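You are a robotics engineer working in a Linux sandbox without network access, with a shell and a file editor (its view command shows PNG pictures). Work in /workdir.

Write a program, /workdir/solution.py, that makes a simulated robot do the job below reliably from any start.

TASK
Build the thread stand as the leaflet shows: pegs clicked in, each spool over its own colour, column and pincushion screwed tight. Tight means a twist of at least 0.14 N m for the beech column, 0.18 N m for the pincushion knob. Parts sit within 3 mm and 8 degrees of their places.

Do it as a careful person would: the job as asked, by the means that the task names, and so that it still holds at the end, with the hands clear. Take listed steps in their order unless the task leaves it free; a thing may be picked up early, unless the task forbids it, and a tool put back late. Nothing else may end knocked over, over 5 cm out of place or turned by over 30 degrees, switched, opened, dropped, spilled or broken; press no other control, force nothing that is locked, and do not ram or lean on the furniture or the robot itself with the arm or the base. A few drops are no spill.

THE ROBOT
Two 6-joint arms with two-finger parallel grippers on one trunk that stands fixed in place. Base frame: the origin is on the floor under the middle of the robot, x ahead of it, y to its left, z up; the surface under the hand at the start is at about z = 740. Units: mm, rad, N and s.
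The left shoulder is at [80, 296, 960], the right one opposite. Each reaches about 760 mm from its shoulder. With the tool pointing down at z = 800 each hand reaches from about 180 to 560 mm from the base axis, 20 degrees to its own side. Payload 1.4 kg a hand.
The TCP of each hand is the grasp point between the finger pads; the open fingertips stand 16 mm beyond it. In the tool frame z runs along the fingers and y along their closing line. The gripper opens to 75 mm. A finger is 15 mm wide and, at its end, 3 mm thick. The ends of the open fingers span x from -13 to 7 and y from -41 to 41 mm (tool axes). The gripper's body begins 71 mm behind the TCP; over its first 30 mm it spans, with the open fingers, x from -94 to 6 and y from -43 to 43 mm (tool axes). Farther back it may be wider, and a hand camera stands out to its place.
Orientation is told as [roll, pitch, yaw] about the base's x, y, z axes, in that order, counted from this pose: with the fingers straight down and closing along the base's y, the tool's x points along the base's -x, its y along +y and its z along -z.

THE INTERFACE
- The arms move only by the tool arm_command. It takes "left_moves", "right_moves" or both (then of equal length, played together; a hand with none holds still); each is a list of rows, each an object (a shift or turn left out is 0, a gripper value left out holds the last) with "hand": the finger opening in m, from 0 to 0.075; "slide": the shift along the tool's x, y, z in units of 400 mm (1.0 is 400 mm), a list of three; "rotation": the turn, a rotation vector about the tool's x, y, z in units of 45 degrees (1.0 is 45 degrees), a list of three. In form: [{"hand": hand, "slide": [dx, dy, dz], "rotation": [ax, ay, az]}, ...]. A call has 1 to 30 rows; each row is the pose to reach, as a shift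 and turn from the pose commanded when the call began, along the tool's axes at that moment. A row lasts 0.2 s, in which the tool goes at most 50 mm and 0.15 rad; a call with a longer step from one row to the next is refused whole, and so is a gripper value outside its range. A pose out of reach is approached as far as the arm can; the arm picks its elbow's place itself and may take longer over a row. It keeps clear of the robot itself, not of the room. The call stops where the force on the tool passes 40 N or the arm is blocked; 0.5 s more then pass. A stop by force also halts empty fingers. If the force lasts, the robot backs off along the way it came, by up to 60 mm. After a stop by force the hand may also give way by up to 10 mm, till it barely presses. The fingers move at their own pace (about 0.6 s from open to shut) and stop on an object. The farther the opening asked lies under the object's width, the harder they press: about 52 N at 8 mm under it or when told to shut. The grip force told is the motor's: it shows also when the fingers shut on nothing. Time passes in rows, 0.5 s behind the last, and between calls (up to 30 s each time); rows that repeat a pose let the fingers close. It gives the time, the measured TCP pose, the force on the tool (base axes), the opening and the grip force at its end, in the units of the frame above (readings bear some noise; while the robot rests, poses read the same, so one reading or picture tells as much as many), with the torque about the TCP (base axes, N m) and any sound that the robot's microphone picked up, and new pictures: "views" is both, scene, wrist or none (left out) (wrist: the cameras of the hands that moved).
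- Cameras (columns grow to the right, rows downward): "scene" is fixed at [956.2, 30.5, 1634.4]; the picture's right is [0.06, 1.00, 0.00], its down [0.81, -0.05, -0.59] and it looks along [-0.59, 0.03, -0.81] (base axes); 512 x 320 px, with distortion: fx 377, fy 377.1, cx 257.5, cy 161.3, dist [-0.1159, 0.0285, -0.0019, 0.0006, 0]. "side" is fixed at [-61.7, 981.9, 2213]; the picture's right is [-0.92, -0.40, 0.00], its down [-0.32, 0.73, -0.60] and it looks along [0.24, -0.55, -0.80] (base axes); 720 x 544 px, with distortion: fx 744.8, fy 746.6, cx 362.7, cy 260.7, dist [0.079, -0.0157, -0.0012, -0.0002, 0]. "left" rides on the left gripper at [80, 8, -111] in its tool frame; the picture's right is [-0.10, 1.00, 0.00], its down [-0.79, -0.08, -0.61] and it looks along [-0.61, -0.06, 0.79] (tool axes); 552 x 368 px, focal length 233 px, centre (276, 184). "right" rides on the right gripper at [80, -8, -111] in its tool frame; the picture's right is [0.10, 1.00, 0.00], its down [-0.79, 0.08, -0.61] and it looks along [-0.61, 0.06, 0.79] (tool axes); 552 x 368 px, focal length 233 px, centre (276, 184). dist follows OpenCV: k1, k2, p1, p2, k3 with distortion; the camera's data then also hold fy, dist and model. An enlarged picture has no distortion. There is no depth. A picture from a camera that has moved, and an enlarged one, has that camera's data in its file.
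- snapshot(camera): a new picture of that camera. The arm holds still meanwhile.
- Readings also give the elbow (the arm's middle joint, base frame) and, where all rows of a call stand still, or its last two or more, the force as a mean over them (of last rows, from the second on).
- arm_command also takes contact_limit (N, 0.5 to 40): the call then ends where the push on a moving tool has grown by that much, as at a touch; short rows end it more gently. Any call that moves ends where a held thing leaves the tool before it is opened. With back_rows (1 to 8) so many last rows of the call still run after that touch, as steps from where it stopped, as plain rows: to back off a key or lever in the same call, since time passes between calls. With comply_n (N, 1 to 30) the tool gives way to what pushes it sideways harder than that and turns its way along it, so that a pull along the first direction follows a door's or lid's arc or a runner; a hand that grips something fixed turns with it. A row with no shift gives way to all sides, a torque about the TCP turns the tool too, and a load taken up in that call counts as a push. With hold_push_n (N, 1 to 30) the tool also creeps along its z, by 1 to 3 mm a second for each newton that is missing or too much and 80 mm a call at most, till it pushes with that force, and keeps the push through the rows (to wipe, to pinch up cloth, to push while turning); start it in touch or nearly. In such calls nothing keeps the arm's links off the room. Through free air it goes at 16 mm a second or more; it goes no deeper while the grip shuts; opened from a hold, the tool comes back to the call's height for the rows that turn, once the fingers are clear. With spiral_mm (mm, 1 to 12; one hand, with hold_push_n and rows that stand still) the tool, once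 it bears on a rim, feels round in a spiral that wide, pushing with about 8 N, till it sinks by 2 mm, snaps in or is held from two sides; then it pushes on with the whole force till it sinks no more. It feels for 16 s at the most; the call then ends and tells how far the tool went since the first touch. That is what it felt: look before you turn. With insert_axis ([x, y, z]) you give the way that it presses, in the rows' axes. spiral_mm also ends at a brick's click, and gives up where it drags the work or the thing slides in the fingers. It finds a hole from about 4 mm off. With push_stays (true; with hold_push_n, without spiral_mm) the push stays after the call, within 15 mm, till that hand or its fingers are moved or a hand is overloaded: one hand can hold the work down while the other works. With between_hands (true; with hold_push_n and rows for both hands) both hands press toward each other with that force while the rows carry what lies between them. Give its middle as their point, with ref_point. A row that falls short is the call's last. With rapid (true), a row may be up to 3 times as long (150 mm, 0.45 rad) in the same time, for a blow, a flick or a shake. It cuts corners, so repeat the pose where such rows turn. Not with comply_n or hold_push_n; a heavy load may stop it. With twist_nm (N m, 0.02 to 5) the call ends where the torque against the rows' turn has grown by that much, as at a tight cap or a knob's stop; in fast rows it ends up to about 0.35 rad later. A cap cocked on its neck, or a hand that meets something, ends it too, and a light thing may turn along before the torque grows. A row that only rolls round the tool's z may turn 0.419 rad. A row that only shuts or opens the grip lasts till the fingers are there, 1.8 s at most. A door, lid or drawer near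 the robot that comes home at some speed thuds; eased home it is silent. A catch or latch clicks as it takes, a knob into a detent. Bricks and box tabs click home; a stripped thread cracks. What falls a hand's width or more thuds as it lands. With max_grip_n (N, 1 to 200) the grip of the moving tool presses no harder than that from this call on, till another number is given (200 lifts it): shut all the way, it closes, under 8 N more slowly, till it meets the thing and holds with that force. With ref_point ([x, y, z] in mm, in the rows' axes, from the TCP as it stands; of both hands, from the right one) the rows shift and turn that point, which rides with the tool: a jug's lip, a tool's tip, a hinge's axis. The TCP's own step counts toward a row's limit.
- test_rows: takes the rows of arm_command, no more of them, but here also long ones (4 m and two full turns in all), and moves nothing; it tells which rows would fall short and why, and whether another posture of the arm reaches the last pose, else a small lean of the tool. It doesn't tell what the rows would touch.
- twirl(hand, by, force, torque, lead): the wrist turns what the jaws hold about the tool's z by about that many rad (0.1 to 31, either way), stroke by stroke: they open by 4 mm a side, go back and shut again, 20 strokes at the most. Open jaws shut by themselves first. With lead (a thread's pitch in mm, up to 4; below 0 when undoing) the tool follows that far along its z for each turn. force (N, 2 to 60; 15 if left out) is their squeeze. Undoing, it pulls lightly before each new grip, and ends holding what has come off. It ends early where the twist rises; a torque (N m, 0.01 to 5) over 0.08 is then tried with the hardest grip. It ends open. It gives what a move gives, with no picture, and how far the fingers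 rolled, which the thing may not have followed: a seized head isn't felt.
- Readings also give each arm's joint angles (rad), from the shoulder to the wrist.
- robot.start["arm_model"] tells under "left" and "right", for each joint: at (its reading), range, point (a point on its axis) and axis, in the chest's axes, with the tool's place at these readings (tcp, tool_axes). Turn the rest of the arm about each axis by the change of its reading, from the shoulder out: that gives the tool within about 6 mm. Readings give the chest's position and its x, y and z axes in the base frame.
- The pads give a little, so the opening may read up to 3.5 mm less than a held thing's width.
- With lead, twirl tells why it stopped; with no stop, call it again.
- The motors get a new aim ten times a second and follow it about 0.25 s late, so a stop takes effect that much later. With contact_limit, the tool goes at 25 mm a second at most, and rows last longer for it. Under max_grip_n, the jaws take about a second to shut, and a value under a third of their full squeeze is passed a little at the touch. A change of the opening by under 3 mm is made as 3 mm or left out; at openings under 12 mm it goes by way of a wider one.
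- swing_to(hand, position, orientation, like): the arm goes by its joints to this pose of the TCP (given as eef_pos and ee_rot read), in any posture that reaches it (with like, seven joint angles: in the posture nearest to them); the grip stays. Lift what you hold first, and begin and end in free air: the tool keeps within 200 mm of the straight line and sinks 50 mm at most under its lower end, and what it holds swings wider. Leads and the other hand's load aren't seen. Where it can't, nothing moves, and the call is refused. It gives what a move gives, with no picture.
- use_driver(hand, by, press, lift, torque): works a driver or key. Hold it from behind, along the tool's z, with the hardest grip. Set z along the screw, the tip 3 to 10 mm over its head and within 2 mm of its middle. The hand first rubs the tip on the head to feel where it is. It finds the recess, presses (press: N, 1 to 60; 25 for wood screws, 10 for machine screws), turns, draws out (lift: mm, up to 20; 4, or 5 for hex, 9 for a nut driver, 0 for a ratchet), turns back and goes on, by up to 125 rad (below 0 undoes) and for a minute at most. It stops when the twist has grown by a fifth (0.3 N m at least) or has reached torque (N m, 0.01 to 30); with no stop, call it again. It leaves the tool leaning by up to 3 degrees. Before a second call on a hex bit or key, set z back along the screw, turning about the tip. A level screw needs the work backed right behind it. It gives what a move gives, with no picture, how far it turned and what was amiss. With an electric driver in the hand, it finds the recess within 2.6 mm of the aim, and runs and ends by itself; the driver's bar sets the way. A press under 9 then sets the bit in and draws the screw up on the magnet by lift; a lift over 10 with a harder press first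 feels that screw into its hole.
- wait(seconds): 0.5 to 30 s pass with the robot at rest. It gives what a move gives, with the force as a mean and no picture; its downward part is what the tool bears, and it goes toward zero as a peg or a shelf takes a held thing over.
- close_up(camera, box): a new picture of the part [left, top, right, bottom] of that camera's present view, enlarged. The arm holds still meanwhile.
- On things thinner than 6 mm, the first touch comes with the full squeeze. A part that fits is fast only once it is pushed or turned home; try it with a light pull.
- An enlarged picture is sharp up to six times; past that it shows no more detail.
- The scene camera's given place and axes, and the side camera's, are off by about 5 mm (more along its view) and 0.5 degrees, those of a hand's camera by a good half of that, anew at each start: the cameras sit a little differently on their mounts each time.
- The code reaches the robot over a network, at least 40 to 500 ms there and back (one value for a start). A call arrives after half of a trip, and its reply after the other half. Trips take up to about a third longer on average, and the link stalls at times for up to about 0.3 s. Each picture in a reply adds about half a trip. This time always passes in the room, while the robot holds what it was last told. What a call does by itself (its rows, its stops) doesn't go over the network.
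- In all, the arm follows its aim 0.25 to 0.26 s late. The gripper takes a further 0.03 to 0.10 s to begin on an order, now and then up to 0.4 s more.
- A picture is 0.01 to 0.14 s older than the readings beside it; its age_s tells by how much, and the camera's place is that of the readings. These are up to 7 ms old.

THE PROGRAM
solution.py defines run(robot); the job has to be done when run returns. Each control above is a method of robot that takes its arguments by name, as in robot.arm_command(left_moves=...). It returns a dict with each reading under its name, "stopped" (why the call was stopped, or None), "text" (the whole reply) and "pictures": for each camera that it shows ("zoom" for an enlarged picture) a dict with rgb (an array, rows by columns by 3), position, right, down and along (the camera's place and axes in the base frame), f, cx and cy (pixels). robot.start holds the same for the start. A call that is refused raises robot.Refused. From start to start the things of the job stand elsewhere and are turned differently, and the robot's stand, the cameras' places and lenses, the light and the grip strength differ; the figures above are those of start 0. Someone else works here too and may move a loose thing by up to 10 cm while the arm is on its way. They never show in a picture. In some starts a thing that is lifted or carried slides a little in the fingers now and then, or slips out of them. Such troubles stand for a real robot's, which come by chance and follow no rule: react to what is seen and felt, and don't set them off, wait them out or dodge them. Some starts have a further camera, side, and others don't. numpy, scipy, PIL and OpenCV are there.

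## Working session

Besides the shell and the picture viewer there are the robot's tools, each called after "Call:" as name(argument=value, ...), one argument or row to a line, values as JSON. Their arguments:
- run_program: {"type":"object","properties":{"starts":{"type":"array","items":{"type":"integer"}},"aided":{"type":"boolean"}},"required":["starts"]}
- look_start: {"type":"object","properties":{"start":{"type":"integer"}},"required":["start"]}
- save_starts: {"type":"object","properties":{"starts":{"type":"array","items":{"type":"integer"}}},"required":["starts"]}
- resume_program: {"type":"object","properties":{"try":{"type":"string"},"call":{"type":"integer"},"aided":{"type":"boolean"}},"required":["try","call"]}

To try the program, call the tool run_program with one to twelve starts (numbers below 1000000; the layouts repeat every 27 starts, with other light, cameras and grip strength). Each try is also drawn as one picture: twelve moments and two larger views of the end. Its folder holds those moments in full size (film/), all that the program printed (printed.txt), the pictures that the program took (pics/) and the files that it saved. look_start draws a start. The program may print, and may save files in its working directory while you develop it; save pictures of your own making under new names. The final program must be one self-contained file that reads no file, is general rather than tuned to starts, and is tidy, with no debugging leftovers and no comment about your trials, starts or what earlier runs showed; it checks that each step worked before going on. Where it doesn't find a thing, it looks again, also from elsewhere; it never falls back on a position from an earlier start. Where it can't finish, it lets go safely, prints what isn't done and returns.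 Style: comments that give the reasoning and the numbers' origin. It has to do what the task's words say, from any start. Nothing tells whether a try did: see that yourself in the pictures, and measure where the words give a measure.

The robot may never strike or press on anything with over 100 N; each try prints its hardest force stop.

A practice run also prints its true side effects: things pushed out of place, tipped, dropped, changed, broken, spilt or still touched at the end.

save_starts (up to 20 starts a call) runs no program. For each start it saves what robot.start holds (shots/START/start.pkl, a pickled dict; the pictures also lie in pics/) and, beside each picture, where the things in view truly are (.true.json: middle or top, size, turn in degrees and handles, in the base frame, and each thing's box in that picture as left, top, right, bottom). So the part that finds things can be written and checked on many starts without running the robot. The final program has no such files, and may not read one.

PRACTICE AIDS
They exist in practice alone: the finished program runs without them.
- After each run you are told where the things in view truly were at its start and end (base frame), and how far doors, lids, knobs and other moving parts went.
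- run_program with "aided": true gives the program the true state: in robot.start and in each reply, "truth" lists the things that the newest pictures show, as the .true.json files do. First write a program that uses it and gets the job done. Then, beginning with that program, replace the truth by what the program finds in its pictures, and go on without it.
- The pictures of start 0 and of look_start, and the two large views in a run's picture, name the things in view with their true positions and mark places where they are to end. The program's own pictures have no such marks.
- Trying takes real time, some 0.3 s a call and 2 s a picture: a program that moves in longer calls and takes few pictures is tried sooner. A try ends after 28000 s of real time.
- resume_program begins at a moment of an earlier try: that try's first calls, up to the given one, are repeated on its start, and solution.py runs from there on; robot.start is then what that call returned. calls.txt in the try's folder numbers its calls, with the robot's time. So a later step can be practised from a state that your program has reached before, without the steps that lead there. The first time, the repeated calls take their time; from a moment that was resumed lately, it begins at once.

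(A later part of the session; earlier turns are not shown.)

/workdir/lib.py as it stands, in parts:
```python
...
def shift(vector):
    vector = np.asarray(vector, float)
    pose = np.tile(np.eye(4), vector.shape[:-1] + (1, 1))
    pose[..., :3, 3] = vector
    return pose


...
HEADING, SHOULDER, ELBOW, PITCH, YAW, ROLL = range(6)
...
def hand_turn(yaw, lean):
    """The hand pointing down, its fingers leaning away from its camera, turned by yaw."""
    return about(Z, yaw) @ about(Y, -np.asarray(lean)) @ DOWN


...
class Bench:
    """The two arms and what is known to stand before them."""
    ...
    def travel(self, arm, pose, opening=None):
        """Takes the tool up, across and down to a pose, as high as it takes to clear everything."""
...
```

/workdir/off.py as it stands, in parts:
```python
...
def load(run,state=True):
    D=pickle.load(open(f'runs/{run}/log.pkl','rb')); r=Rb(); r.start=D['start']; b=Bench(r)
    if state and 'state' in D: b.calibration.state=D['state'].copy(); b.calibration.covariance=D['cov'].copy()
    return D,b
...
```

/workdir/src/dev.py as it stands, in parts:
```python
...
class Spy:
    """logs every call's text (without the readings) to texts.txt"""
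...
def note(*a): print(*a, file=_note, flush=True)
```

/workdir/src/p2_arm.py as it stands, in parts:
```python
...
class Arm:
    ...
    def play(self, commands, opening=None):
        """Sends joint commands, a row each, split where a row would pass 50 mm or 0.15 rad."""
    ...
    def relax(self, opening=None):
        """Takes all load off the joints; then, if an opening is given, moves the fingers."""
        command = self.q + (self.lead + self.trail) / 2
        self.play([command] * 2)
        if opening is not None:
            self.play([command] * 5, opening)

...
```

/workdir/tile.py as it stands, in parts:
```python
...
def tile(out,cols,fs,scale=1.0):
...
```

```bash
cd /workdir && cat src/p5_bench.py src/p6_plan.py src/x_col.py src/x_survey.py src/dev.py off.py build.py tile.py tr.py mos.py
```

```text
# ---------------------------------------------------------------------------------------- the work place

class Bench:
    """The two arms and what is known to stand before them."""

    CHEST = 130.0          # the robot's own front reaches this far ahead
    SIGHT = np.array([-np.sin(0.3), 0, np.cos(0.3)])   # the middle of the camera's sector that the fingers leave free

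    def __init__(self, robot):
        self.robot = robot
        self.calibration = Calibration()
        self.arms = [Arm(robot, side, self.calibration) for side in ("left", "right")]
        self.things = []
        self.base = None
        self.working = None
        # Until all things are found the hands stay above the tallest of them, the column.
        self.floor = TRAY + COLUMN.shape.top + 15

    def solids(self, *without):
        skipped = [*without, *(arm.held for arm in self.arms)]
        return np.vstack([np.zeros((0, 5))] + [thing.solids() for thing in self.things if thing not in skipped])

    # ---- moving about

    def clearance(self, tools, points, solids):
        """How near points that ride with the tool come to anything, for each of the tool's poses."""
        cloud = carry(tools, points)
        # The fingertips have to go down to the table; the rest stays above the trays' rims.
        floor = self.floor + np.interp(points[:, 2], (-10, 10), (8, -15))
        room = np.minimum((cloud[..., 2] - floor).min(-1), (cloud[..., 0] - self.CHEST).min(-1))
        low, high = cloud.reshape(-1, 3).min(0) - 30, cloud.reshape(-1, 3).max(0) + 30
        near = ((solids[:, :2] + solids[:, 2:3] > low[:2]) & (solids[:, :2] - solids[:, 2:3] < high[:2])).all(1)
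        near &= (solids[:, 4] > low[2]) & (solids[:, 4] - solids[:, 3] > 0.5)
        return np.minimum(room, gap(cloud, solids[near]))

    def use(self, arm):
        """Gives the space to this arm: the other one goes out to its own side."""
        if self.working is not arm:
            other = self.arms[arm is self.arms[0]]
            self.travel(other, shift([270, 470 * other.sign, 980]) @ hand_turn(0.7 * other.sign, 0))
            self.working = arm

    def travel(self, arm, pose, opening=None):
        """Takes the tool up, across and down to a pose, as high as it takes to clear everything."""
        points = hand_points(max(arm.opening, opening or 0))
        if arm.held:
            points = np.vstack([points, carry(arm.grasp, arm.held.kind.shape.rims())])
        solids = self.solids()
        start, goal = unfold(arm.q), unfold(arm.joints(pose))
        heights = np.array([arm.tool()[2, 3], pose[2, 3]])
        enough = min(20, self.clearance(np.array([arm.tool(), pose]), points, solids).min() - 1)
        ways = []
        for rise in (0, 20, 45, 80, 120, 170):
            tops = np.array([start, goal]) + np.outer(heights.max() + rise - heights, np.eye(6)[2])
            way = np.vstack([np.linspace(start, tops[0], 8), np.linspace(*tops, 24), np.linspace(tops[1], goal, 8)])
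            way = np.clip(fold(way, least_bend=0.15), LOWEST + 0.05, HIGHEST - 0.05)
            ways.append((self.clearance(arm.tool(way), points, solids).min(), way))
            if ways[-1][0] >= enough:
                break
        way = max(ways, key=lambda one: one[0])[1]
        steps = difference(chain(way[1:]), chain(way[:-1]))
        length = np.r_[0, np.cumsum(np.maximum(norm(steps[:, :3], axis=1), 320 * norm(steps[:, 3:], axis=1)) + 1e-6)]
        marks = length[-1] * ease(int(length[-1] / 26) + 4)
        arm.glide(np.array([np.interp(marks, length, angles) for angles in way.T]).T, opening)

    def viewpoint(self, arm, target, distance, yaw=0.0, lean=0.2, thing=None):
        """The pose nearest to the wished one from which the hand camera has the target in free sight.

        yaw counts from the line between the arm's shoulder and the target.
        """
        options = grid(span(1.5, 0.15), np.arange(-0.1, 0.75, 0.1), distance * np.array([0.85, 1, 1.2, 1.45]))
        outward = target - arm.mount[:3, 3]
        turns = hand_turn(np.arctan2(outward[1], outward[0]) + options[:, 0], options[:, 1])
        tools = shift(target) @ turns @ shift(-np.outer(options[:, 2], self.SIGHT) - arm.lens[:3, 3])
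        cost = abs(options[:, 0] - yaw) + 2 * abs(options[:, 1] - lean) + 3 * abs(np.log(options[:, 2] / distance))
        cost[arm.margin(tools) < 0.05] = np.inf
        points, solids = hand_points(arm.WIDEST), self.solids()
        for index in np.argsort(cost)[:np.isfinite(cost).sum()]:
            if self.clearance(tools[index], points, solids) > 25:
                return tools[index]
        raise Setback(f"the {arm.side} hand can't get a view of {np.round(target)}")

    # ---- looking

    def look(self, arm, thing, around=10.0):
        """A picture that holds a thing and so many millimetres round it."""
        shape = thing.kind.shape
        ring = circle(shape.radius + around, 8)
        points = np.vstack([np.c_[ring, np.full(8, z)] for z in (shape.solids[:, 3].min(), shape.top)])
        return View.take(arm, carry(thing.pose, points))

    def sight(self, view, thing, radius, depth=0.0, any_yaw=False):
        """Looks for a thing in a view, within a radius of where it is thought to be."""
        shape, sides = thing.kind.shape, thing.kind.sides
        step = 2.5 / sharpness(shape)
        yaws = np.arange(0, 2 * np.pi / sides, 0.16) if sides and any_yaw else [0.0]
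        starts = [thing.pose @ about(Z, yaw) for yaw in yaws]
        offsets = grid(span(radius, step), span(radius, step), span(depth, 4 * step))
        return search(view, shape, starts, offsets, spread((20, 20, 5 + depth), (0.06, 0.06, 0.2)), self.solids(thing))

    def learn(self, view, thing, sighting):
        """Corrects the calibration and the thing's place by a sighting of it standing upright."""
        arm, calibration = view.arm, self.calibration
        seen = inv(view.camera) @ sighting.pose
        # The distance comes from the size in the picture, and the models' radii are good to about 0.1 mm.
        ray = sighting.pose[:3, 3] - view.eye
        noise = 4 * sighting.covariance + spread(0.0, 0.3 / thing.kind.shape.radius)
        noise[:3, :3] += np.outer(ray, ray) * (0.12 / thing.kind.shape.radius + 0.001) ** 2

        def misfit(unknowns):
            errors, place = unknowns[:, :-4], unknowns[:, -4:]
            pose = arm.true_tool(errors, view.q, view.slack) @ arm.true_lens(errors) @ seen
            return difference(pose, shift(place[:, :3]) @ about(Z, place[:, 3]))

        def update():
            return calibration.update(np.r_[arm.slots, thing.slots], misfit, noise + calibration.UNEXPLAINED)

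        if thing.slots is None or not update():
            # A new thing, or one that has been moved: only its height is known. Loose parts stand on
            # the table or a tray, 4 mm apart.
            known = thing.kind in (BASE, PEG)
            thing.slots = calibration.enrol([*sighting.pose[:2, 3], thing.kind.foot, yaw_of(sighting.pose)],
                                            [100, 100, 0.3 if known else 4, 1])
            if not update():
                thing.slots = None
        for other in self.things:
            if other.slots is not None:
                other.pose = shift(calibration.state[other.slots[:3]]) @ about(Z, calibration.state[other.slots[3]])
        # The next move starts from this very posture, so this sighting counts for more than the filter's
        # mean. The filter only lends it the height and the knowledge that the thing stands level.
        view.refresh()
        pose = view.camera @ seen
        if thing.slots is not None:
            level = shift([*pose[:2, 3], thing.pose[2, 3]]) @ about(Z, yaw_of(pose))
            doubt = np.diag([0.5 + calibration.covariance[thing.slots[2], thing.slots[2]], 0.003 ** 2, 0.003 ** 2])
            pose = displaced(pose, noise[:, 2:5] @ np.linalg.solve(noise[2:5, 2:5] + doubt, difference(level, pose)[2:5]))
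        thing.pose = shift(pose[:3, 3]) @ about(Z, yaw_of(pose))


# ---------------------------------------------------------------------------------------- choosing grips

YAWS = np.radians(np.arange(0, 360, 10))
LEANS = np.radians(np.arange(-60, 61, 5))
PICK_PLAY, RELEASE_PLAY = 18.0, 10.0      # the fingers open this much wider than the part


def pad(lean):
    """The point of the pads that goes onto a part's axis, set so that a leaning axis stays between them."""
    return np.array([0.5 + 4 * np.sin(lean), 0.0, 11.0])


def grips(kind, lean):
    """The tool's poses round a part, in the part's axes."""
    return shift(kind.hold * Z) @ hand_turn(YAWS, lean) @ shift(-pad(lean))


def rate(bench, arm, tools, opening, solids, watch):
    """The cost of working at each of these poses; infinite where the arm can't or the hand doesn't fit."""
    cost = np.full(len(tools), np.inf)
    margin = arm.margin(tools)
    able = margin > 0
    if able.any():
        tools, q = tools[able], arm.joints(tools[able])
        room = bench.clearance(tools, hand_points(opening), solids)
        eyes = (tools @ arm.lens)[:, :3, 3]
        hidden = np.array([blocked(watch, eye, solids).mean() for eye in eyes])
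        cost[able] = (np.where(room > 2, 4 * np.maximum(1 - room / 14, 0) ** 2, np.inf) + 2 * hidden
                      + np.maximum(1 - margin[able] / 0.3, 0) + 0.1 * q[:, ROLL] ** 2)
    return cost


def rate_picks(bench, arm, thing, lean):
    """The grips on a thing at one lean, and their costs."""
    kind, own = thing.kind, grips(thing.kind, lean)
    tools = thing.pose @ own
    watch = carry(thing.pose, kind.shape.rims()[::4])
    cost = rate(bench, arm, tools, kind.width + PICK_PLAY, bench.solids(thing), watch)
    able = np.flatnonzero(np.isfinite(cost))
    if len(able):
        points = hand_points(kind.width + 8)
        fits = gap(carry(own[able], points), kind.shape.solids) > 1.5
        fits &= carry(tools[able], points)[..., 2].min(1) > carry(thing.pose, kind.shape.rims())[:, 2].min() - 1
        cost[able[~fits]] = np.inf
    return own, cost


def rate_places(bench, arm, kind, grasp, seat, depth):
    """The tool's poses that set a part, held as grasp says, on a seat, and their costs.

    It goes on straight from depth above.
    """
    tools = seat @ about(Z, YAWS) @ inv(grasp)
    watch = carry(seat, np.c_[circle(kind.shape.radius + 3, 8), np.full(8, depth + 1)])
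    cost = rate(bench, arm, tools, kind.width + RELEASE_PLAY, bench.solids(), watch)
    margin = arm.margin(shift(depth * Z) @ tools)
    return tools, np.where(margin > 0, cost + np.maximum(1 - margin / 0.3, 0), np.inf)
def calibrate(b, arm, base, first):
    b.use(arm)
    for k, (dist, yaw, lean) in enumerate([(400, 0, .3), (290, -1.1, 0), (290, 1.1, 0), (300, 0, .55)]):
        b.travel(arm, b.viewpoint(arm, base.place, dist, yaw, lean), 75)
        rad = 150 if first else 50 if k == 0 else 25
        v = b.look(arm, base, rad); s = b.sight(v, base, rad, 14 if k == 0 else 0, any_yaw=first)
        if first: b.things.append(base); b.base = base; first = False
        b.learn(v, base, s); dump_view(v, 'base', pose=base.pose)
def from_truth(b, robot):
    T = true_things(robot, 'base')[0]; d = b.base.place - T['centre']; d[2] = 0
    for name, kind in (('column', COLUMN), ('peg', PEG), ('shelf', SHELF), ('cotton', SPOOL), ('pink', BOBBIN)):
        for t in true_things(robot, name):
            b.things.append(Thing(kind, shift(np.r_[t['centre'][:2], t['foot_top_z'][0]] + d) @ about(Z, np.radians(t['yaw'] + 90))))
    b.floor = TRAY
def tell(robot, *names):
    note('   truth', [(t['name'][-6:], t['centre'], t['yaw'], t['tilt']) for t in robot.truth if any(n in t['name'] for n in names)])
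def err(arm, pose):
    e = difference(arm.tool(), pose); return f'{e[:3]} {np.degrees(e[3:])}'
def state(arm): return f'z {arm.tool()[2,3]:.1f} F {arm.force} M {arm.moment} w {arm.opening} lag {((arm.command-arm.q)*1e3).round()}'
def pick(b, arm, thing, lean):
    own, cost = rate_picks(b, arm, thing, lean); g = own[cost.argmin()]; kind = thing.kind
    b.travel(arm, shift(60 * Z) @ thing.pose @ g, kind.width + PICK_PLAY)
    v = b.look(arm, thing, 25); s = b.sight(v, thing, 20); d = difference(s.pose, thing.pose); b.learn(v, thing, s); dump_view(v, 'pick', kind=kind.name, pose=thing.pose)
    own, cost = rate_picks(b, arm, thing, lean); g = own[cost.argmin()]
    note('pick', thing, 'sup %.2f' % s.support, d[:3], np.degrees(d[3:]), 'now', thing.place, 'cost', cost.min())
    goal = thing.pose @ g; P = arm.poised(goal, 14)
    arm.line(P); note('  poised', err(arm, P))
    target = carry(goal, pad(lean)[None])[0]
    arm.aim(pad(lean), target, 0.6); arm.land(pad(lean), target); note('  landed', carry(arm.tool(), pad(lean)[None])[0] - target, err(arm, goal))
    arm.grasp = inv(arm.tool()) @ thing.pose
    arm.relax(0); note('  shut', state(arm))
    arm.held = thing; thing.slots = None
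    P = shift(30 * Z) @ arm.tool(); arm.line(P); note('  lifted', err(arm, P), state(arm))
def gauge(b, arm):
    thing = arm.held; thing.pose = arm.tool() @ arm.grasp
    v = b.look(arm, thing, 8); R = np.kron(np.eye(2), v.tool[:3, :3])
    s = search(v, thing.kind.shape, [thing.pose], grid(span(5, 1.2), span(2.4, 1.2), span(4, 4)) @ v.tool[:3, :3].T, R @ spread((4, 2, 4), (0.02, 0.05, 0.02)) @ R.T, None)
    g = inv(v.tool) @ s.pose; d = difference(g, arm.grasp); arm.grasp = g; dump_view(v, 'held', kind=thing.kind.name, pose=s.pose)
    note('  held sup %.2f' % s.support, d[:3], np.degrees(d[3:]), 'sd', np.sqrt(np.diag(s.covariance)[:3]), np.degrees(np.sqrt(np.diag(s.covariance)[3:])), 'grasp', g[:3, 3])
def see_base(b, arm):
    v = b.look(arm, b.base, 5); s = b.sight(v, b.base, 7); d = difference(s.pose, b.base.pose); b.learn(v, b.base, s); dump_view(v, 'base', pose=b.base.pose)
    note('  base sup %.2f cov %.2f' % (s.support, s.coverage), d[:3], np.degrees(d[3:]), b.base.place, np.degrees(yaw_of(b.base.pose)).round(1))
def enter(b, arm, seat, depth, yaw_wish=None, beyond=6):
    kind = arm.held.kind
    tools, cost = rate_places(b, arm, kind, arm.grasp, b.base.pose @ seat, depth)
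    if yaw_wish is not None: cost = np.where(np.isfinite(cost), abs(arm.joints(tools)[:, ROLL] - yaw_wish), np.inf)
    k = cost.argmin()
    def goal(): return shift(depth * Z) @ b.base.pose @ seat @ about(Z, YAWS[k]) @ inv(arm.grasp)
    P = arm.poised(goal(), 16); b.travel(arm, P); note(' hover', err(arm, P))
    gauge(b, arm); see_base(b, arm); tell(b.robot, 'base', kind.name)
    foot = arm.grasp[:3, 3]; mouth = (b.base.pose @ seat)[:3, 3] + depth * Z
    arm.aim(foot, mouth); note('  aimed', (arm.solve(foot, mouth) - arm.q) * 1e3, 'tilt at touch %.2f' % np.degrees(tilt_of(arm.tool(arm.solve(foot, mouth)) @ arm.grasp)))
    arm.land(foot, mouth, mouth - beyond * Z, free=False)
    note('  entered', carry(arm.tool(), foot[None])[0] - mouth, state(arm), repr(arm.heard.count('lick')))
def setup(robot):
    robot = Spy(robot); b = Bench(robot); base = Thing(BASE, shift([430, 10, 760])); arm = b.arms[0]
    calibrate(b, arm, base, True); from_truth(b, robot); return robot, b, arm
def run(robot):
    robot, b, arm = setup(robot)
    try:
        col = [t for t in b.things if t.kind is COLUMN][0]
        pick(b, arm, col, 0.0)
        enter(b, arm, shift(3.3 * Z), 16.7, 1.3, 10)
        gauge(b, arm); see_base(b, arm); tell(robot, 'base', 'column')
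        arm.glide([arm.q] * 4, push=-8 * Z, free=False); note(' pushed', state(arm))
        for stroke in range(7):
            axis = shift(b.base.place); T0 = arm.tool(); done = 0
            for part in range(5):
                T = arm.tool(); T1 = T0.copy(); T1[2, 3] = T[2, 3]
                ang = -0.5 * part - 0.5 * ease(8)
                arm.glide(arm.joints(axis @ about(Z, ang) @ inv(axis) @ T1), push=-8 * Z, free=False)
                note(' turn', stroke, part, err(arm, axis @ about(Z, ang[-1]) @ inv(axis) @ T1), state(arm))
            arm.relax(40); see_base(b, arm); tell(robot, 'base', 'column')
            axis2 = shift(b.base.place); T1 = axis2 @ inv(axis) @ T0; T1[2, 3] = arm.tool()[2, 3]
            arm.glide(arm.joints(axis2 @ about(Z, -2.5 + 2.5 * ease(28)) @ inv(axis2) @ T1)); note(' back', err(arm, T1))
            arm.relax(0)
        arm.relax(50)
    finally:
        save_log(robot, state=b.calibration.state, cov=b.calibration.covariance)
def run(robot):
    robot = Spy(robot); b = Bench(robot)
    base = Thing(BASE, shift([430, 10, 760])); first = True
    for arm in b.arms:
        b.use(arm)
        for k, (dist, yaw, lean) in enumerate([(400, 0, .3), (290, -1.1, 0), (290, 1.1, 0), (300, -.5, .5), (300, .5, .5)]):
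            pose = b.viewpoint(arm, base.place, dist, yaw, lean)
            b.travel(arm, pose, 75)
            e = difference(arm.tool(), pose)
            rad = 150 if first else 50 if k == 0 else 25
            v = b.look(arm, base, rad)
            t0 = time.time()
            s = b.sight(v, base, rad, 14 if k == 0 else 0, any_yaw=first)
            dump_view(v, 'base', pose=s.pose, support=s.support)
            d = difference(s.pose, base.pose)
            if first: b.things.append(base); b.base = base; first = False
            if s.support > 0.45: b.learn(v, base, s)
            print(arm.side, k, 'arrive', e[:3], np.degrees(e[3:]), 'sup %.2f cov %.2f' % (s.support, s.coverage), 'd', d[:3], np.degrees(d[3:]), 'base', base.place, base.slots, 't %.1f' % (time.time() - t0), 'lag', (arm.lead * 1e3).round(), (arm.trail * 1e3).round())
        for dx, dy in ((-50, 130), (-50, 340), (140, 340), (140, 110)):
            target = np.array([base.place[0] + dx, base.place[1] + dy * arm.sign, 750])
            pose = b.viewpoint(arm, target, 360, 0, .25)
            b.travel(arm, pose)
            v = View.take(arm, np.c_[circle(150, 8), np.zeros(8)] + target); dump_view(v, 'survey', target=target)
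        arm.relax(0)
        v = View.take(arm, carry(arm.tool(), np.array([[7, 0, 16.]]))); dump_view(v, 'tip')
        arm.relax(75)
        print(arm.side, 'off', np.degrees(arm.errors[:6]), 'play', np.degrees(arm.errors[6:12]), 'cam', arm.errors[21:24], np.sqrt(np.diag(b.calibration.covariance)[arm.slots][21:24]))
    save_log(robot, state=b.calibration.state, cov=b.calibration.covariance, base=base.pose, slots=base.slots)
# ---- dev hooks
import pickle, time
np.set_printoptions(linewidth=200, suppress=True, precision=2)
LOG = []
def dump_view(v, tag, **more):
    LOG.append(dict(tag=tag, side=v.arm.side, rgb=v.rgb, focal=v.focal, centre=v.centre, q=v.q, slack=v.slack, opening=v.arm.opening, errors=v.arm.errors.copy(), **more))
def save_log(robot, **more):
    start = dict(robot.start)
    pickle.dump(dict(log=LOG, start=start, **more), open('log.pkl', 'wb'))
def true_things(robot, name): return [t for t in robot.start['truth'] if name in t['name']]
class Spy:
    """logs every call's text (without the readings) to texts.txt"""
    def __init__(s, robot):
        s.r = robot; s.start = robot.start; s.Refused = robot.Refused; s.n = 0; s.f = open('texts.txt', 'w'); s.truth = robot.start.get('truth'); s.last = robot.start
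    def __getattr__(s, name):
        def call(**kw):
            s.n += 1
            r = getattr(s.r, name)(**kw)
            if r.get('truth'): s.truth = r['truth']
            if 'clock' in r: s.last = r
            keep = [l for l in r['text'].split('\n') if not l.startswith(('left_', 'right_', 'chest', 'clock')) and 'allow a turn' not in l and 'of its own' not in l]
            rows = [len(v) for k, v in kw.items() if k.endswith('moves')]
            s.f.write(f"{s.n} {name} {rows} t={r.get('clock')} {r.get('stopped')} | {' | '.join(keep)}\n"); s.f.flush()
            return r
        return call
_note = open('notes.txt', 'w') if __name__ != 'lib' else None
def note(*a): print(*a, file=_note, flush=True)
from lib import *
import lib,pickle,time,json,glob
from tile import tile
np.set_printoptions(linewidth=200,suppress=True,precision=2)
class Rb: pass
def load(run,state=True):
    D=pickle.load(open(f'runs/{run}/log.pkl','rb')); r=Rb(); r.start=D['start']; b=Bench(r)
    if state and 'state' in D: b.calibration.state=D['state'].copy(); b.calibration.covariance=D['cov'].copy()
    return D,b
def view(b,l,own=False):
    a=b.arms[l['side']=='right']; a.q,a.slack,a.opening=l['q'],l['slack'],l['opening']
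    if own: b.calibration.state[a.slots]=l['errors']
    return View(a,l['rgb'],l['focal'],l['centre'])
def draw(v,shape,pose,im=None,col=(0,255,0),S=1,solids=None):
    if im is None: im=cv2.resize(v.rgb[...,::-1],None,fx=S,fy=S,interpolation=cv2.INTER_CUBIC).copy()
    pts,_,_=v.outline(shape,pose,4/S); pts=carry(pose,pts); pts=pts[v.shows(pts,solids)] if len(pts) else pts
    for u in v.project(pts): cv2.circle(im,tuple(np.round((u+.5)*S-.5).astype(int)),0,col,-1)
    return im
import sys,glob
src=''.join(open(f).read() for f in sorted(glob.glob('/workdir/src/p[0-9]*.py')))
for n in sys.argv[1:]: src+='\n\n'+open(f'/workdir/src/{n}.py').read()
open('/workdir/solution.py','w').write(src)
open('/workdir/lib.py','w').write(''.join(open(f).read() for f in sorted(glob.glob('/workdir/src/p[0-9]*.py'))))
compile(src,'solution.py','exec')
import sys,cv2,numpy as np,glob
# tile.py out cols files...
def tile(out,cols,fs,scale=1.0):
    ims=[cv2.imread(f) if isinstance(f,str) else f for f in fs]
    h=max(i.shape[0] for i in ims); w=max(i.shape[1] for i in ims)
    T=[]
    for f,i in zip(fs,ims):
        c=np.zeros((h,w,3),np.uint8); c[:i.shape[0],:i.shape[1]]=i
        if isinstance(f,str): cv2.putText(c,f.split('/')[-1][:-4],(4,16),0,0.5,(0,255,255),1)
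        T.append(c)
    while len(T)%cols: T.append(np.zeros((h,w,3),np.uint8))
    im=np.vstack([np.hstack(T[i:i+cols]) for i in range(0,len(T),cols)])
    if scale!=1: im=cv2.resize(im,None,fx=scale,fy=scale,interpolation=cv2.INTER_AREA)
    cv2.imwrite(out,im)
if __name__=='__main__': tile(sys.argv[1],int(sys.argv[2]),sys.argv[3:])
import json,glob,numpy as np
def truth(s):
    out=[]
    for c in ['scene','side','left','right']:
        try: d=json.load(open(f'shots/{s}/pics/000_{c}.true.json'))
        except FileNotFoundError: continue
        for t in d['things']:
            if not any(t['name']==o['name'] and t['centre']==o['centre'] for o in out): out.append(t)
    return out
if __name__=='__main__':
    names={}
    for s in range(30):
        T=truth(s)
        for t in T: names.setdefault(t['name'],[]).append(t)
        print(s,' | '.join(f"{t['name'].split()[-1][:3]} {t['centre'][0]:.0f},{t['centre'][1]:.0f},{t['centre'][2]:.0f}"+(f" T{t['tilt']}" if t['tilt'] else '') for t in sorted(T,key=lambda t:t['name'])))
    for n,L in names.items():
        c=np.array([t['centre'] for t in L]); print(n,len(L),c.min(0),c.max(0),set(tuple(t['size']) for t in L), set(k for t in L for k in t))
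import pickle,numpy as np,cv2,sys
def load(s): return pickle.load(open(f'shots/{s}/start.pkl','rb'))
if __name__=='__main__':
    for k,rng in enumerate([range(0,12),range(12,24),range(24,30)]):
        ims=[]
        for s in rng:
            im=load(s)['pictures']['scene']['rgb'].copy()
            cv2.putText(im,str(s),(5,20),0,0.7,(255,255,0),2)
            ims.append(im)
        rows=[np.hstack(ims[i:i+3]) for i in range(0,len(ims),3)]
        cv2.imwrite(f'v/mos{k}.png',np.vstack(rows)[...,::-1])
    for s in range(30): print(s,list(load(s)['pictures']),load(s)['pictures']['scene']['position'],load(s)['pictures']['scene']['f'],load(s)['pictures']['left']['f'],load(s)['pictures']['right']['f'],load(s)['left_eef_pos'],load(s)['right_eef_pos'],load(s)['chest position'])
```

View /workdir/start0/pics/000_scene.png

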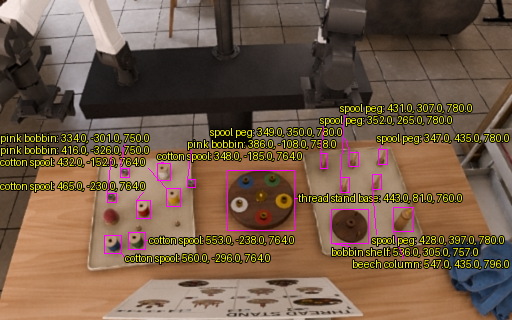

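```bash
cd /workdir && cat > t3.py <<'E'
from off import *
D,b=load('012_start3')
ims=[l['rgb'][...,::-1] for l in D['log'] if l['tag']=='survey']
print([i.shape for i in ims])
tile('v/s3.png',3,ims,0.8)
D,b=load('013_start12')
print([(i,l['tag']) for i,l in enumerate(D['log'])])
ims=[D['log'][i]['rgb'][...,::-1] for i in (4,5,6,7,8,9)]
tile('v/c12.png',3,ims,0.8)
E
python3 t3.py; cat runs/013_start12/notes.txt | head -30; tail -5 runs/013_start12/texts.txt; ls runs
```

```text
[(368, 552, 3), (368, 552, 3), (368, 552, 3), (368, 552, 3), (368, 552, 3), (368, 552, 3), (368, 552, 3), (368, 552, 3)]
[(0, 'base'), (1, 'base'), (2, 'base'), (3, 'base'), (4, 'pick'), (5, 'held'), (6, 'base'), (7, 'held'), (8, 'base'), (9, 'base'), (10, 'base'), (11, 'base'), (12, 'base'), (13, 'base'), (14, 'base'), (15, 'base')]
pick column sup 0.58 [ 0.42 -4.49 -4.36] [-0.62  0.07  1.03] now [472.04 382.88 741.71] cost 0.00023281143248960742
  poised [-0.42  0.41  0.  ] [-0.1   0.12 -0.1 ]
  landed [2.58 0.61 0.42] [2.45 0.63 0.43] [-0.11 -0.69 -0.01]
  shut z 796.4 F [3.  0.3 0.5] M [ 0.01  0.11 -0.02] w 25.5 lag [-0. -1. -1. -4. -1.  3.]
  lifted [-1.51 -0.67 -3.42] [-0.16  0.69 -0.08] z 823.0 F [ 0.5  0.6 -5.8] M [ 0.06 -0.17 -0.01] w 25.5 lag [ -3. -44. -19.  21.   2.   4.]
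 hover [-0.31 -0.73  1.19] [-0.36  0.4   0.37]
  held sup 0.70 [ 0.56 -1.4   1.28] [ 0.93 -0.24 -0.01] sd [0.22 0.13 0.43] [0.14 0.23 1.14] grasp [ 4.2  -1.28 54.67]
  base sup 0.66 cov 0.86 [-0.84 -1.39  2.05] [ 0.   -0.04 -0.01] [297.83  -7.42 760.28] 16.3
   truth [('d base', [321.0, -3.0, 760.0], -36.0, 0), ('column', [326.0, -6.0, 845.0], -75.0, 3)]
  aimed [ 0.   34.56  0.   -0.09  1.79  0.  ] tilt at touch 0.91
  entered [ 2.29 -2.4  -1.95] z 833.0 F [-6.   6.8  6.3] M [0.29 0.02 0.  ] w 25.5 lag [ -1.  52.  -5. -28. -12.   1.] 0
  held sup 0.68 [-0.57  0.11 -0.37] [-0.17  0.01  0.  ] sd [0.22 0.13 0.42] [0.13 0.22 1.15] grasp [ 3.63 -1.17 54.3 ]
  base sup 0.67 cov 0.85 [-1.47 -0.38 -1.31] [-0.12  0.38 -0.06] [300.75  -4.26 759.76] 17.0
   truth [('d base', [321.0, -3.0, 760.0], -36.0, 0), ('column', [326.0, -3.0, 832.0], -75.0, 1)]
 pushed z 833.6 F [ 3.3 -3.1  6.5] M [ 0.02  0.22 -0.05] w 25.5 lag [-1. 33. 25.  3. 33. -4.]
 turn 0 0 [-2.    0.82 -0.59] [0.49 0.69 0.23] z 833.0 F [-6.8  6.5  8. ] M [0.1 0.  0.1] w 25.5 lag [ -5.  61.   9.   5.  19. -21.]
 turn 0 1 [-2.24  1.63 -0.15] [0.58 0.51 0.41] z 832.9 F [-4.9  7.1  7.2] M [0.21 0.02 0.12] w 25.5 lag [ -5.  65.   3.  -1.   4. -22.]
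 turn 0 2 [-1.65  5.63 -1.56] [0.6  0.15 0.33] z 831.3 F [ 3.4 -3.5  1.2] M [0.16 0.01 0.1 ] w 25.5 lag [ -9.  10.  14.  14. -15. -14.]
 turn 0 3 [ 1.78  5.21 -7.82] [ 0.94 -0.05  0.97] z 823.5 F [ 5.1 -5.3  2.6] M [-0.15 -0.26  0.15] w 25.5 lag [-13. -13.  26. -24. -35. -19.]
 turn 0 4 [ 3.6   3.99 -0.8 ] [ 0.27 -0.6   1.33] z 822.7 F [ 5.1 -4.6  6. ] M [-0.17 -0.06  0.15] w 25.5 lag [-15.   1.  32. -21. -47. -21.]
  base sup 0.66 cov 0.85 [ 0.45  2.   -0.31] [ 0.37  0.4  -0.12] [300.41  -4.91 759.85] 16.9
   truth [('d base', [321.0, -3.0, 760.0], -36.0, 0), ('column', [321.0, -3.0, 822.0], 144.0, 0)]
 back [-0.24 -1.32  0.16] [-0.32 -0.37 -0.31]
 turn 1 0 [-1.69  0.41 -1.56] [0.64 0.63 0.16] z 822.6 F [-6.6  7.3  7.7] M [ 0.09 -0.2   0.1 ] w 25.6 lag [ -3.  56.  13.   4.  16. -21.]
 turn 1 1 [-1.27  0.27 -0.19] [0.5  0.52 0.47] z 822.4 F [-5.4  7.6  9.1] M [ 0.03 -0.12  0.13] w 25.5 lag [ -5.  59.  12.  -5.   5. -23.]
 turn 1 2 [-0.64  0.23  1.38] [ 0.04 -0.17  0.43] z 823.8 F [ 6.5 -7.3  5.7] M [ 0.14 -0.08  0.15] w 25.5 lag [ -4.   9.  32.   5. -13. -21.]
 turn 1 3 [ 0.03  0.79 -1.67] [ 0.01 -0.08  0.41] z 822.2 F [ 5.3 -4.5  5.1] M [ 0.09 -0.12  0.21] w 25.5 lag [ -7.   3.  29. -25. -26. -16.]
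 turn 1 4 [ 0.4   0.35 -0.3 ] [-0.14 -0.29  0.78] z 821.9 F [ 6.2 -8.1  5.7] M [0.22 0.08 0.16] w 25.5 lag [ -6.   5.  32. -15. -38. -21.]
  base sup 0.65 cov 0.85 [ 0.24 -0.01 -0.23] [0.13 0.1  0.11] [300.4   -5.14 759.84] 17.0
   truth [('d base', [321.0, -3.0, 760.0], -36.0, 0), ('column', [321.0, -3.0, 822.0], 4.0, 0)]
112 arm_command [6] t=295.1 None | 
113 arm_command [2] t=296.2 None | 
114 arm_command [5] t=298.1 None | 
115 arm_command [2] t=299.3 None | 
116 arm_command [5] t=301.2 None | 
003_start21
004_start9
005_start0
006_start12
006_start23
006_start7
007_start12
008_start12
009_start12
009_start19
009_start7
010_start20
011_start20
012_start10
012_start12
012_start15
012_start17
012_start20
012_start3
013_start12
```

View /workdir/v/s3.png

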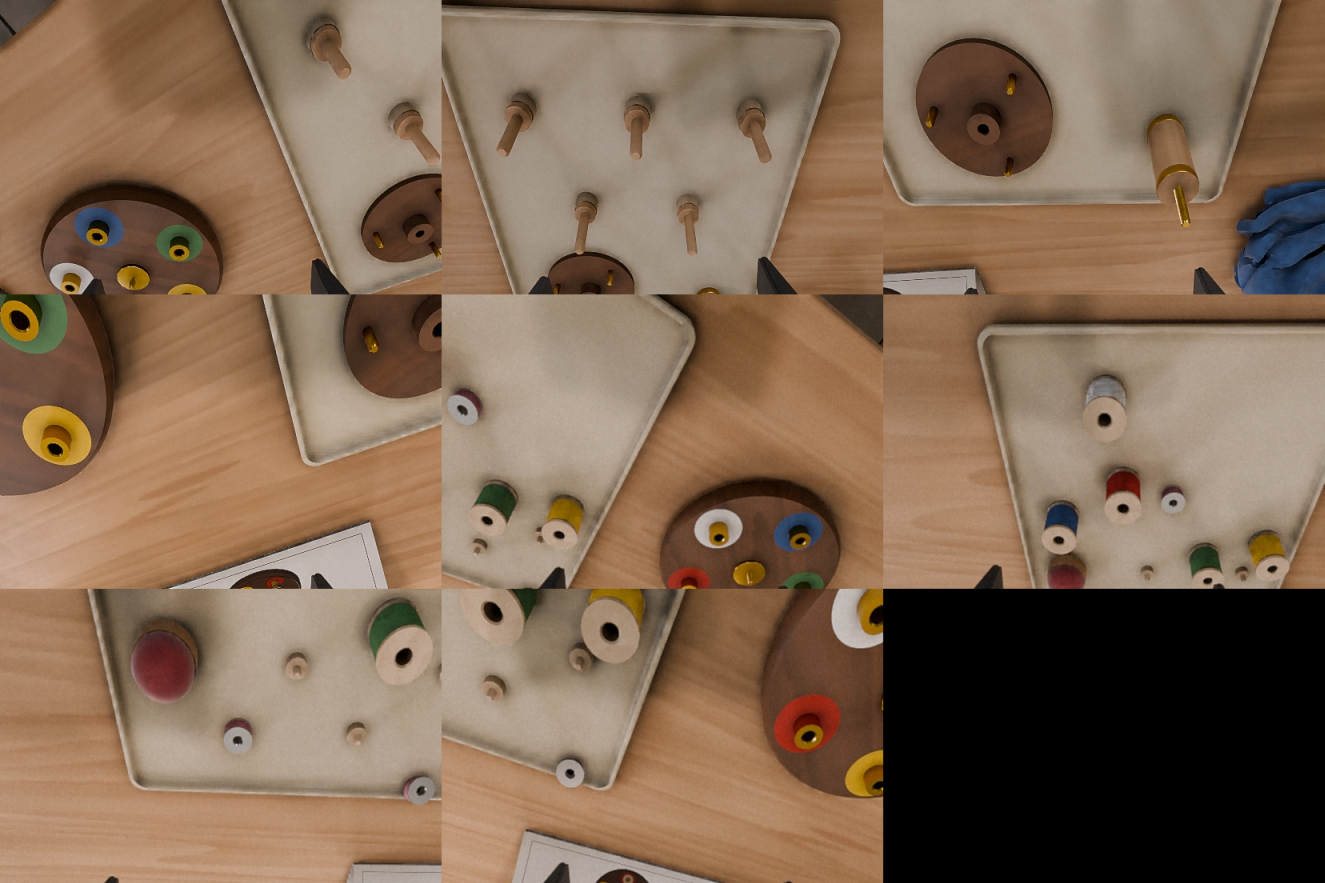

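View /workdir/v/c12.png

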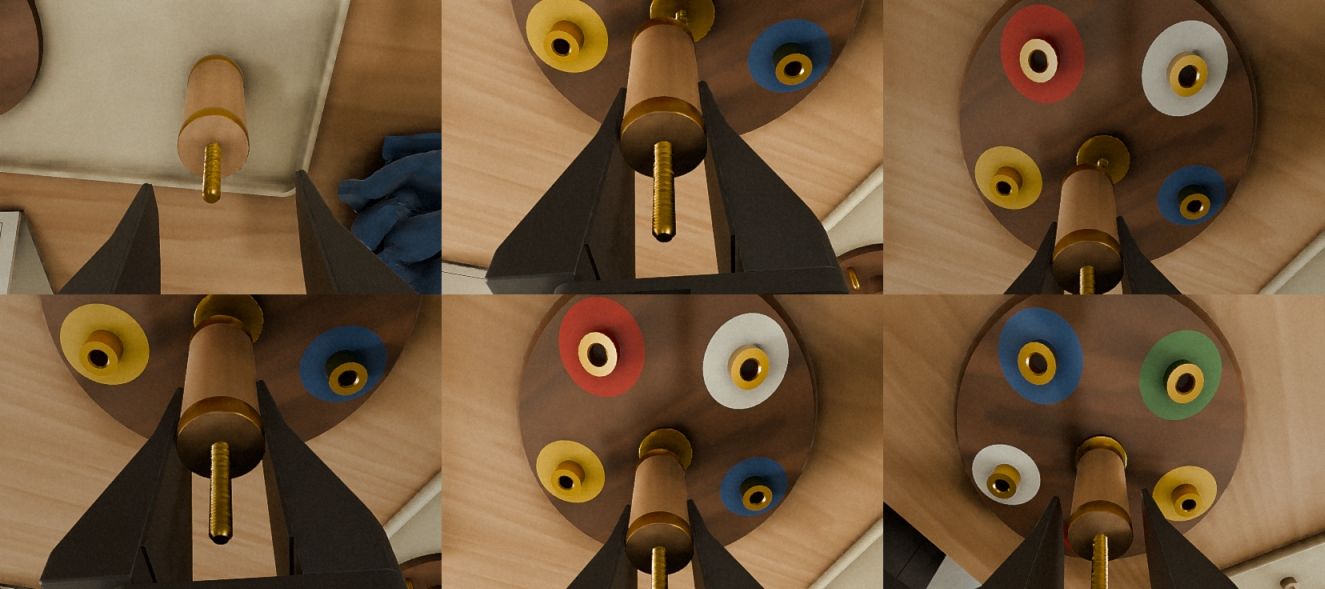

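```bash
cd /workdir && ls runs/013_start12 && sed -n 1,45p runs/013_start12/calls.txt | cut -c1-220; cat runs/013_start12/printed.txt | tail; cat src/e3.py src/e4.py | head -70
```

```text
calls.txt
film
film.png
log.pkl
notes.txt
pics
printed.txt
solution.py
texts.txt
1 0.9 s swing_to
2 6.6 s arm_command
3 7.7 s swing_to
4 11.9 s arm_command
5 12.2 s close_up
6 19.5 s arm_command
7 19.7 s close_up
8 26.6 s arm_command
9 28.2 s arm_command
10 28.5 s close_up
11 35.4 s arm_command
12 39.0 s arm_command
13 39.2 s close_up
14 45.8 s arm_command
15 46.0 s close_up
16 49.7 s arm_command
17 53.1 s arm_command
18 54.2 s arm_command
19 56.2 s arm_command
20 59.0 s arm_command
21 65.2 s arm_command
22 65.4 s close_up
23 65.8 s close_up
24 68.2 s arm_command
25 70.2 s arm_command
26 72.2 s arm_command
27 76.9 s arm_command
28 77.1 s close_up
29 77.6 s close_up
30 80.2 s arm_command
31 83.3 s arm_command
32 86.5 s arm_command
33 90.0 s arm_command
34 93.1 s arm_command
35 96.3 s arm_command
36 97.4 s arm_command
37 99.5 s arm_command
38 99.7 s close_up
39 106.6 s arm_command
40 108.6 s arm_command
41 109.7 s arm_command
42 111.6 s arm_command
43 114.7 s arm_command
44 117.9 s arm_command
45 121.1 s arm_command
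def run(robot):
    rng=np.random.default_rng(1); log=[]
    B=things(robot,'base')[0]
    for h,sy in (('left',300),('right',-300)):
        A=Arm(robot,h)
        hd=np.arctan2(B[1]-sy,B[0]-60)
        if h=='left':
            O=Arm(robot,'right'); O.swing([250,-420,960],[0,0,0])
        A.swing([B[0],B[1],930],[0,0,hd])
        n=0
        while n<22:
            yaw=hd+rng.uniform(-1.3,1.3); pitch=-max(0,rng.uniform(-0.2,0.45)); z=rng.uniform(850,960)
            R=rpy2R([rng.uniform(-0.1,0.1),pitch,yaw])
            # put the base about 15 deg off the tool axis toward the picture middle
            d=R@np.array([-0.3,rng.uniform(-0.15,0.15),1]); camoff=R@np.array([80,0,-111])
            t=(760-z-camoff[2])/d[2]; p=np.array([B[0],B[1],760])-d*t-camoff
            q=ik(A.kin,p,R,A.q); p1,_=A.kin.fk(q)
            if np.linalg.norm(p1-p)>1 or (q[J6]<A.kin.rng[J6,0]+0.05).any() or (q[J6]>A.kin.rng[J6,1]-0.05).any() or q[3]<0.6 or p[0]<260: continue
            qprev=A.q.copy()
            A.move(p,R,hold=3); n+=1
            pic=zoom(A,[B[0],B[1],760],115)
            log.append(dict(h=h,pic=pic,p=A.p,R=A.R,q=A.q,qprev=qprev,cp=A.cp,cR=A.cR,F=A.F,M=A.M))
        A.swing([250,1.4*sy,960],[0,0,0])
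    pickle.dump(dict(log=log,B=B,truth=robot.start['truth'],model=robot.start['arm_model'],start={k:v for k,v in robot.start.items()}),open('log.pkl','wb'))
np.set_printoptions(linewidth=220,suppress=True,precision=1)
def run(robot):
    A=Arm(robot,'right'); O=Arm(robot,'left')
    def rec(tag):
        qc=ik(A.kin,A.cp,A.cR,A.q)
        print(f'{tag:8s}',A.r['clock'],'e',((qc-A.q)[J6]*1000).round().astype(int),'p',A.p,'p-c',A.p-A.cp,'F',A.F,'M',(A.M*100).round(),A.r['stopped'])
    O.swing([250,420,960],[0,0,0])
    # parts on the right tray
    for P,rad in (([380,-353,764],30),([339,-299,750],22),([373,-247,750],22)):
        A.swing(np.array(P)+[-0,0,85],[0,0,0]); zoom(A,P,rad)
    A.swing([400,-300,900],[0,0,0]); robot.snapshot(camera='right')
    A.swing([440,-130,900],[0,0,0.4])
    A.move([455,-110,800],hold=2); rec('hover')
    for w in (75,40,20,0):
        A.move(hand=w,hold=3); print('w',A.w,A.r['right_grip_force']); robot.close_up(camera='right',box=[276-120,184-70,276+120,184+90])
    robot.snapshot(camera='right')
    robot.close_up(camera='right',box=[276-60,184-50,276+60,184+30])
    A.move([455,-110,770],hold=2); rec('low')
    for i in range(16):
        A.by([0,0,-3],hold=1); rec('dn')
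        if A.F[2]>30: break
    robot.snapshot(camera='side')
    for i in range(12):
        A.by([0,0,4],hold=1); rec('up')
    A.move([455,-110,790],hold=2); rec('low')
    r=A.by([0,0,-50],step=4,contact_limit=6); rec('touch'); print(r['text'].split('left_eef')[0])
    A.move(hold=3); rec('still')
    A.by([0,0,40],hold=3); rec('up40')
    A.swing([455,-110,790],[0,0,0.4]); A.move(hold=3); rec('swing')
    r=A.move(hold=15,hold_push_n=10); rec('push10'); print(r['text'].split('left_eef')[0])
    A.move(hold=3); rec('still')
    r=A.move(hold=15,hold_push_n=25); rec('push25')
    A.move(hold=3); rec('still')
    A.by([0,0,40],hold=3); rec('up40')
    A.swing([455,-110,790],[0,0,0.4]); A.move(hold=3); rec('swing')
```

```bash
cd /workdir && cat > src/x_tmp.py <<'E'
def run(robot):
    robot = Spy(robot); b = Bench(robot); arm = b.arms[0]
    b.travel(arm, shift([430, 200, 900]) @ hand_turn(-0.3, 0), 75)
    arm.relax()
    def go(d, rows=2, hold=1):
        c0 = arm.command.copy(); arm.play([*(c0 + np.outer(np.arange(1, rows + 1) / rows, d)), *[c0 + d] * hold])
    def show(j, q0): return f'{(arm.command-q0)[j]*1e3:.0f}:{(arm.q-q0)[j]*1e3:.1f}'
    for j, name, step, n in ((PITCH, 'pitch', 3, 14), (YAW, 'yaw', 3, 14), (SHOULDER, 'sh', 4, 18), (ELBOW, 'el', 4, 16), (HEADING, 'head', 2, 14)):
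        for sign in (1, -1):
            arm.relax(); q0 = arm.q.copy(); out = [show(j, q0)]
            for i in range(n):
                go(np.eye(6)[j] * sign * step * 1e-3); out.append(show(j, q0))
            go(np.zeros(6), 1, 9); out.append('wait ' + show(j, q0))
            note(name, sign, ' '.join(out), '| all', ((arm.q - q0) * 1e3).round(1))
    # one-call moves of the wrist, various sizes
    for j, name in ((PITCH, 'pitch'), (YAW, 'yaw')):
        for rows in (2, 8):
            out = []
            for size in (22, 26, 30, 36, 45, 60):
                for sign in (1, -1):
                    arm.relax(); q0 = arm.q.copy(); go(np.eye(6)[j] * sign * size * 1e-3, rows, 3); out.append(show(j, q0))
            note(name, 'rows', rows, ' '.join(out))
    # shoulder sweeps with the others at rest
    for size, rows in ((-70, 8), (70, 8), (-70, 24), (70, 24), (-70, 3), (70, 3)):
        arm.relax(); q0 = arm.q.copy(); go(np.eye(6)[SHOULDER] * size * 1e-3, rows, 3); note('sweep', size, rows, show(SHOULDER, q0), ((arm.q - q0) * 1e3).round(1))
E
python3 build.py dev x_tmp
```

```text
(no output)
```

Call:
run_program(
  starts=[12,5],
)

```text
start 12: the program ran to its end; ended at 449 s after 283 calls; force stops 0; side effects: none; picture: runs/014_start12/film.png
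truly, at the start (base frame, mm): thread stand base middle [321.0, -3.0, 760.0], turned -36.0 degrees; cotton spool middle [280.0, -239.0, 764.0], turned -87.0 degrees; cotton spool middle [325.0, -196.0, 764.0], turned -28.0 degrees; cotton spool middle [380.0, -353.0, 764.0], turned -167.0 degrees; cotton spool middle [471.0, -300.0, 764.0], turned -60.0 degrees; cotton spool middle [319.0, -359.0, 764.0], turned 41.0 degrees; bobbin shelf middle [479.0, 259.0, 757.0], turned -70.0 degrees; pink bobbin middle [209.0, -212.0, 750.0], turned 175.0 degrees; pink bobbin middle [339.0, -299.0, 750.0], turned -127.0 degrees; pink bobbin middle [373.0, -247.0, 750.0], turned -168.0 degrees; beech column middle [493.0, 389.0, 796.0], turned -90.0 degrees; spool peg middle [293.0, 393.0, 780.0], turned -90.0 degrees; spool peg middle [294.0, 308.0, 780.0], turned -90.0 degrees; spool peg middle [294.0, 223.0, 780.0], turned -90.0 degrees; spool peg middle [373.0, 353.0, 780.0], turned -90.0 degrees; spool peg middle [374.0, 263.0, 780.0], turned -90.0 degrees
truly, at the end (base frame, mm): thread stand base middle [321.0, -3.0, 760.0], turned -36.0 degrees; cotton spool middle [280.0, -239.0, 764.0], turned -87.0 degrees; cotton spool middle [325.0, -196.0, 764.0], turned -28.0 degrees; cotton spool middle [380.0, -353.0, 764.0], turned -167.0 degrees; cotton spool middle [471.0, -300.0, 764.0], turned -60.0 degrees; cotton spool middle [319.0, -359.0, 764.0], turned 41.0 degrees; bobbin shelf middle [479.0, 259.0, 757.0], turned -70.0 degrees; pink bobbin middle [209.0, -212.0, 750.0], turned 175.0 degrees; pink bobbin middle [339.0, -299.0, 750.0], turned -127.0 degrees; pink bobbin middle [373.0, -247.0, 750.0], turned -168.0 degrees; beech column middle [493.0, 389.0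, 796.0], turned -90.0 degrees; spool peg middle [293.0, 393.0, 780.0], turned -90.0 degrees; spool peg middle [294.0, 308.0, 780.0], turned -90.0 degrees; spool peg middle [294.0, 223.0, 780.0], turned -90.0 degrees; spool peg middle [373.0, 353.0, 780.0], turned -90.0 degrees; spool peg middle [374.0, 263.0, 780.0], turned -90.0 degrees

start 5: the program ran to its end; ended at 452 s after 283 calls; force stops 0; side effects: none; picture: runs/014_start5/film.png
truly, at the start (base frame, mm): thread stand base middle [422.0, 17.0, 760.0], turned 168.0 degrees; cotton spool middle [547.0, -296.0, 764.0], turned 139.0 degrees; cotton spool middle [405.0, -127.0, 760.0], turned 122.0 degrees; cotton spool middle [439.0, -379.0, 764.0], turned -35.0 degrees; cotton spool middle [591.0, -361.0, 764.0], turned 129.0 degrees; cotton spool middle [390.0, -310.0, 764.0], turned -77.0 degrees; bobbin shelf middle [596.0, 273.0, 757.0], turned -69.0 degrees; pink bobbin middle [623.0, -52.0, 746.0], turned -4.0 degrees; pink bobbin middle [498.0, -281.0, 750.0], turned -67.0 degrees; pink bobbin middle [532.0, -240.0, 750.0], turned 113.0 degrees; beech column middle [610.0, 403.0, 796.0], turned -89.0 degrees; spool peg middle [410.0, 405.0, 780.0], turned -89.0 degrees; spool peg middle [411.0, 320.0, 780.0], turned -89.0 degrees; spool peg middle [412.0, 235.0, 780.0], turned -89.0 degrees; spool peg middle [490.0, 366.0, 780.0], turned -89.0 degrees; spool peg middle [491.0, 276.0, 780.0], turned -89.0 degrees
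truly, at the end (base frame, mm): thread stand base middle [422.0, 17.0, 760.0], turned 168.0 degrees; cotton spool middle [547.0, -296.0, 764.0], turned 139.0 degrees; cotton spool middle [405.0, -127.0, 760.0], turned 122.0 degrees; cotton spool middle [439.0, -379.0, 764.0], turned -35.0 degrees; cotton spool middle [591.0, -361.0, 764.0], turned 129.0 degrees; cotton spool middle [390.0, -310.0, 764.0], turned -77.0 degrees; bobbin shelf middle [596.0, 273.0, 757.0], turned -69.0 degrees; pink bobbin middle [623.0, -52.0, 746.0], turned -4.0 degrees; pink bobbin middle [498.0, -281.0, 750.0], turned -67.0 degrees; pink bobbin middle [532.0, -240.0, 750.0], turned 113.0 degrees; beech column middle [610.0, 403.0, 796.0], turned -89.0 degrees; spool peg middle [410.0, 405.0, 780.0], turned -89.0 degrees; spool peg middle [411.0, 320.0, 780.0], turned -89.0 degrees; spool peg middle [412.0, 235.0, 780.0], turned -89.0 degrees; spool peg middle [490.0, 366.0, 780.0], turned -89.0 degrees; spool peg middle [491.0, 276.0, 780.0], turned -89.0 degrees
```

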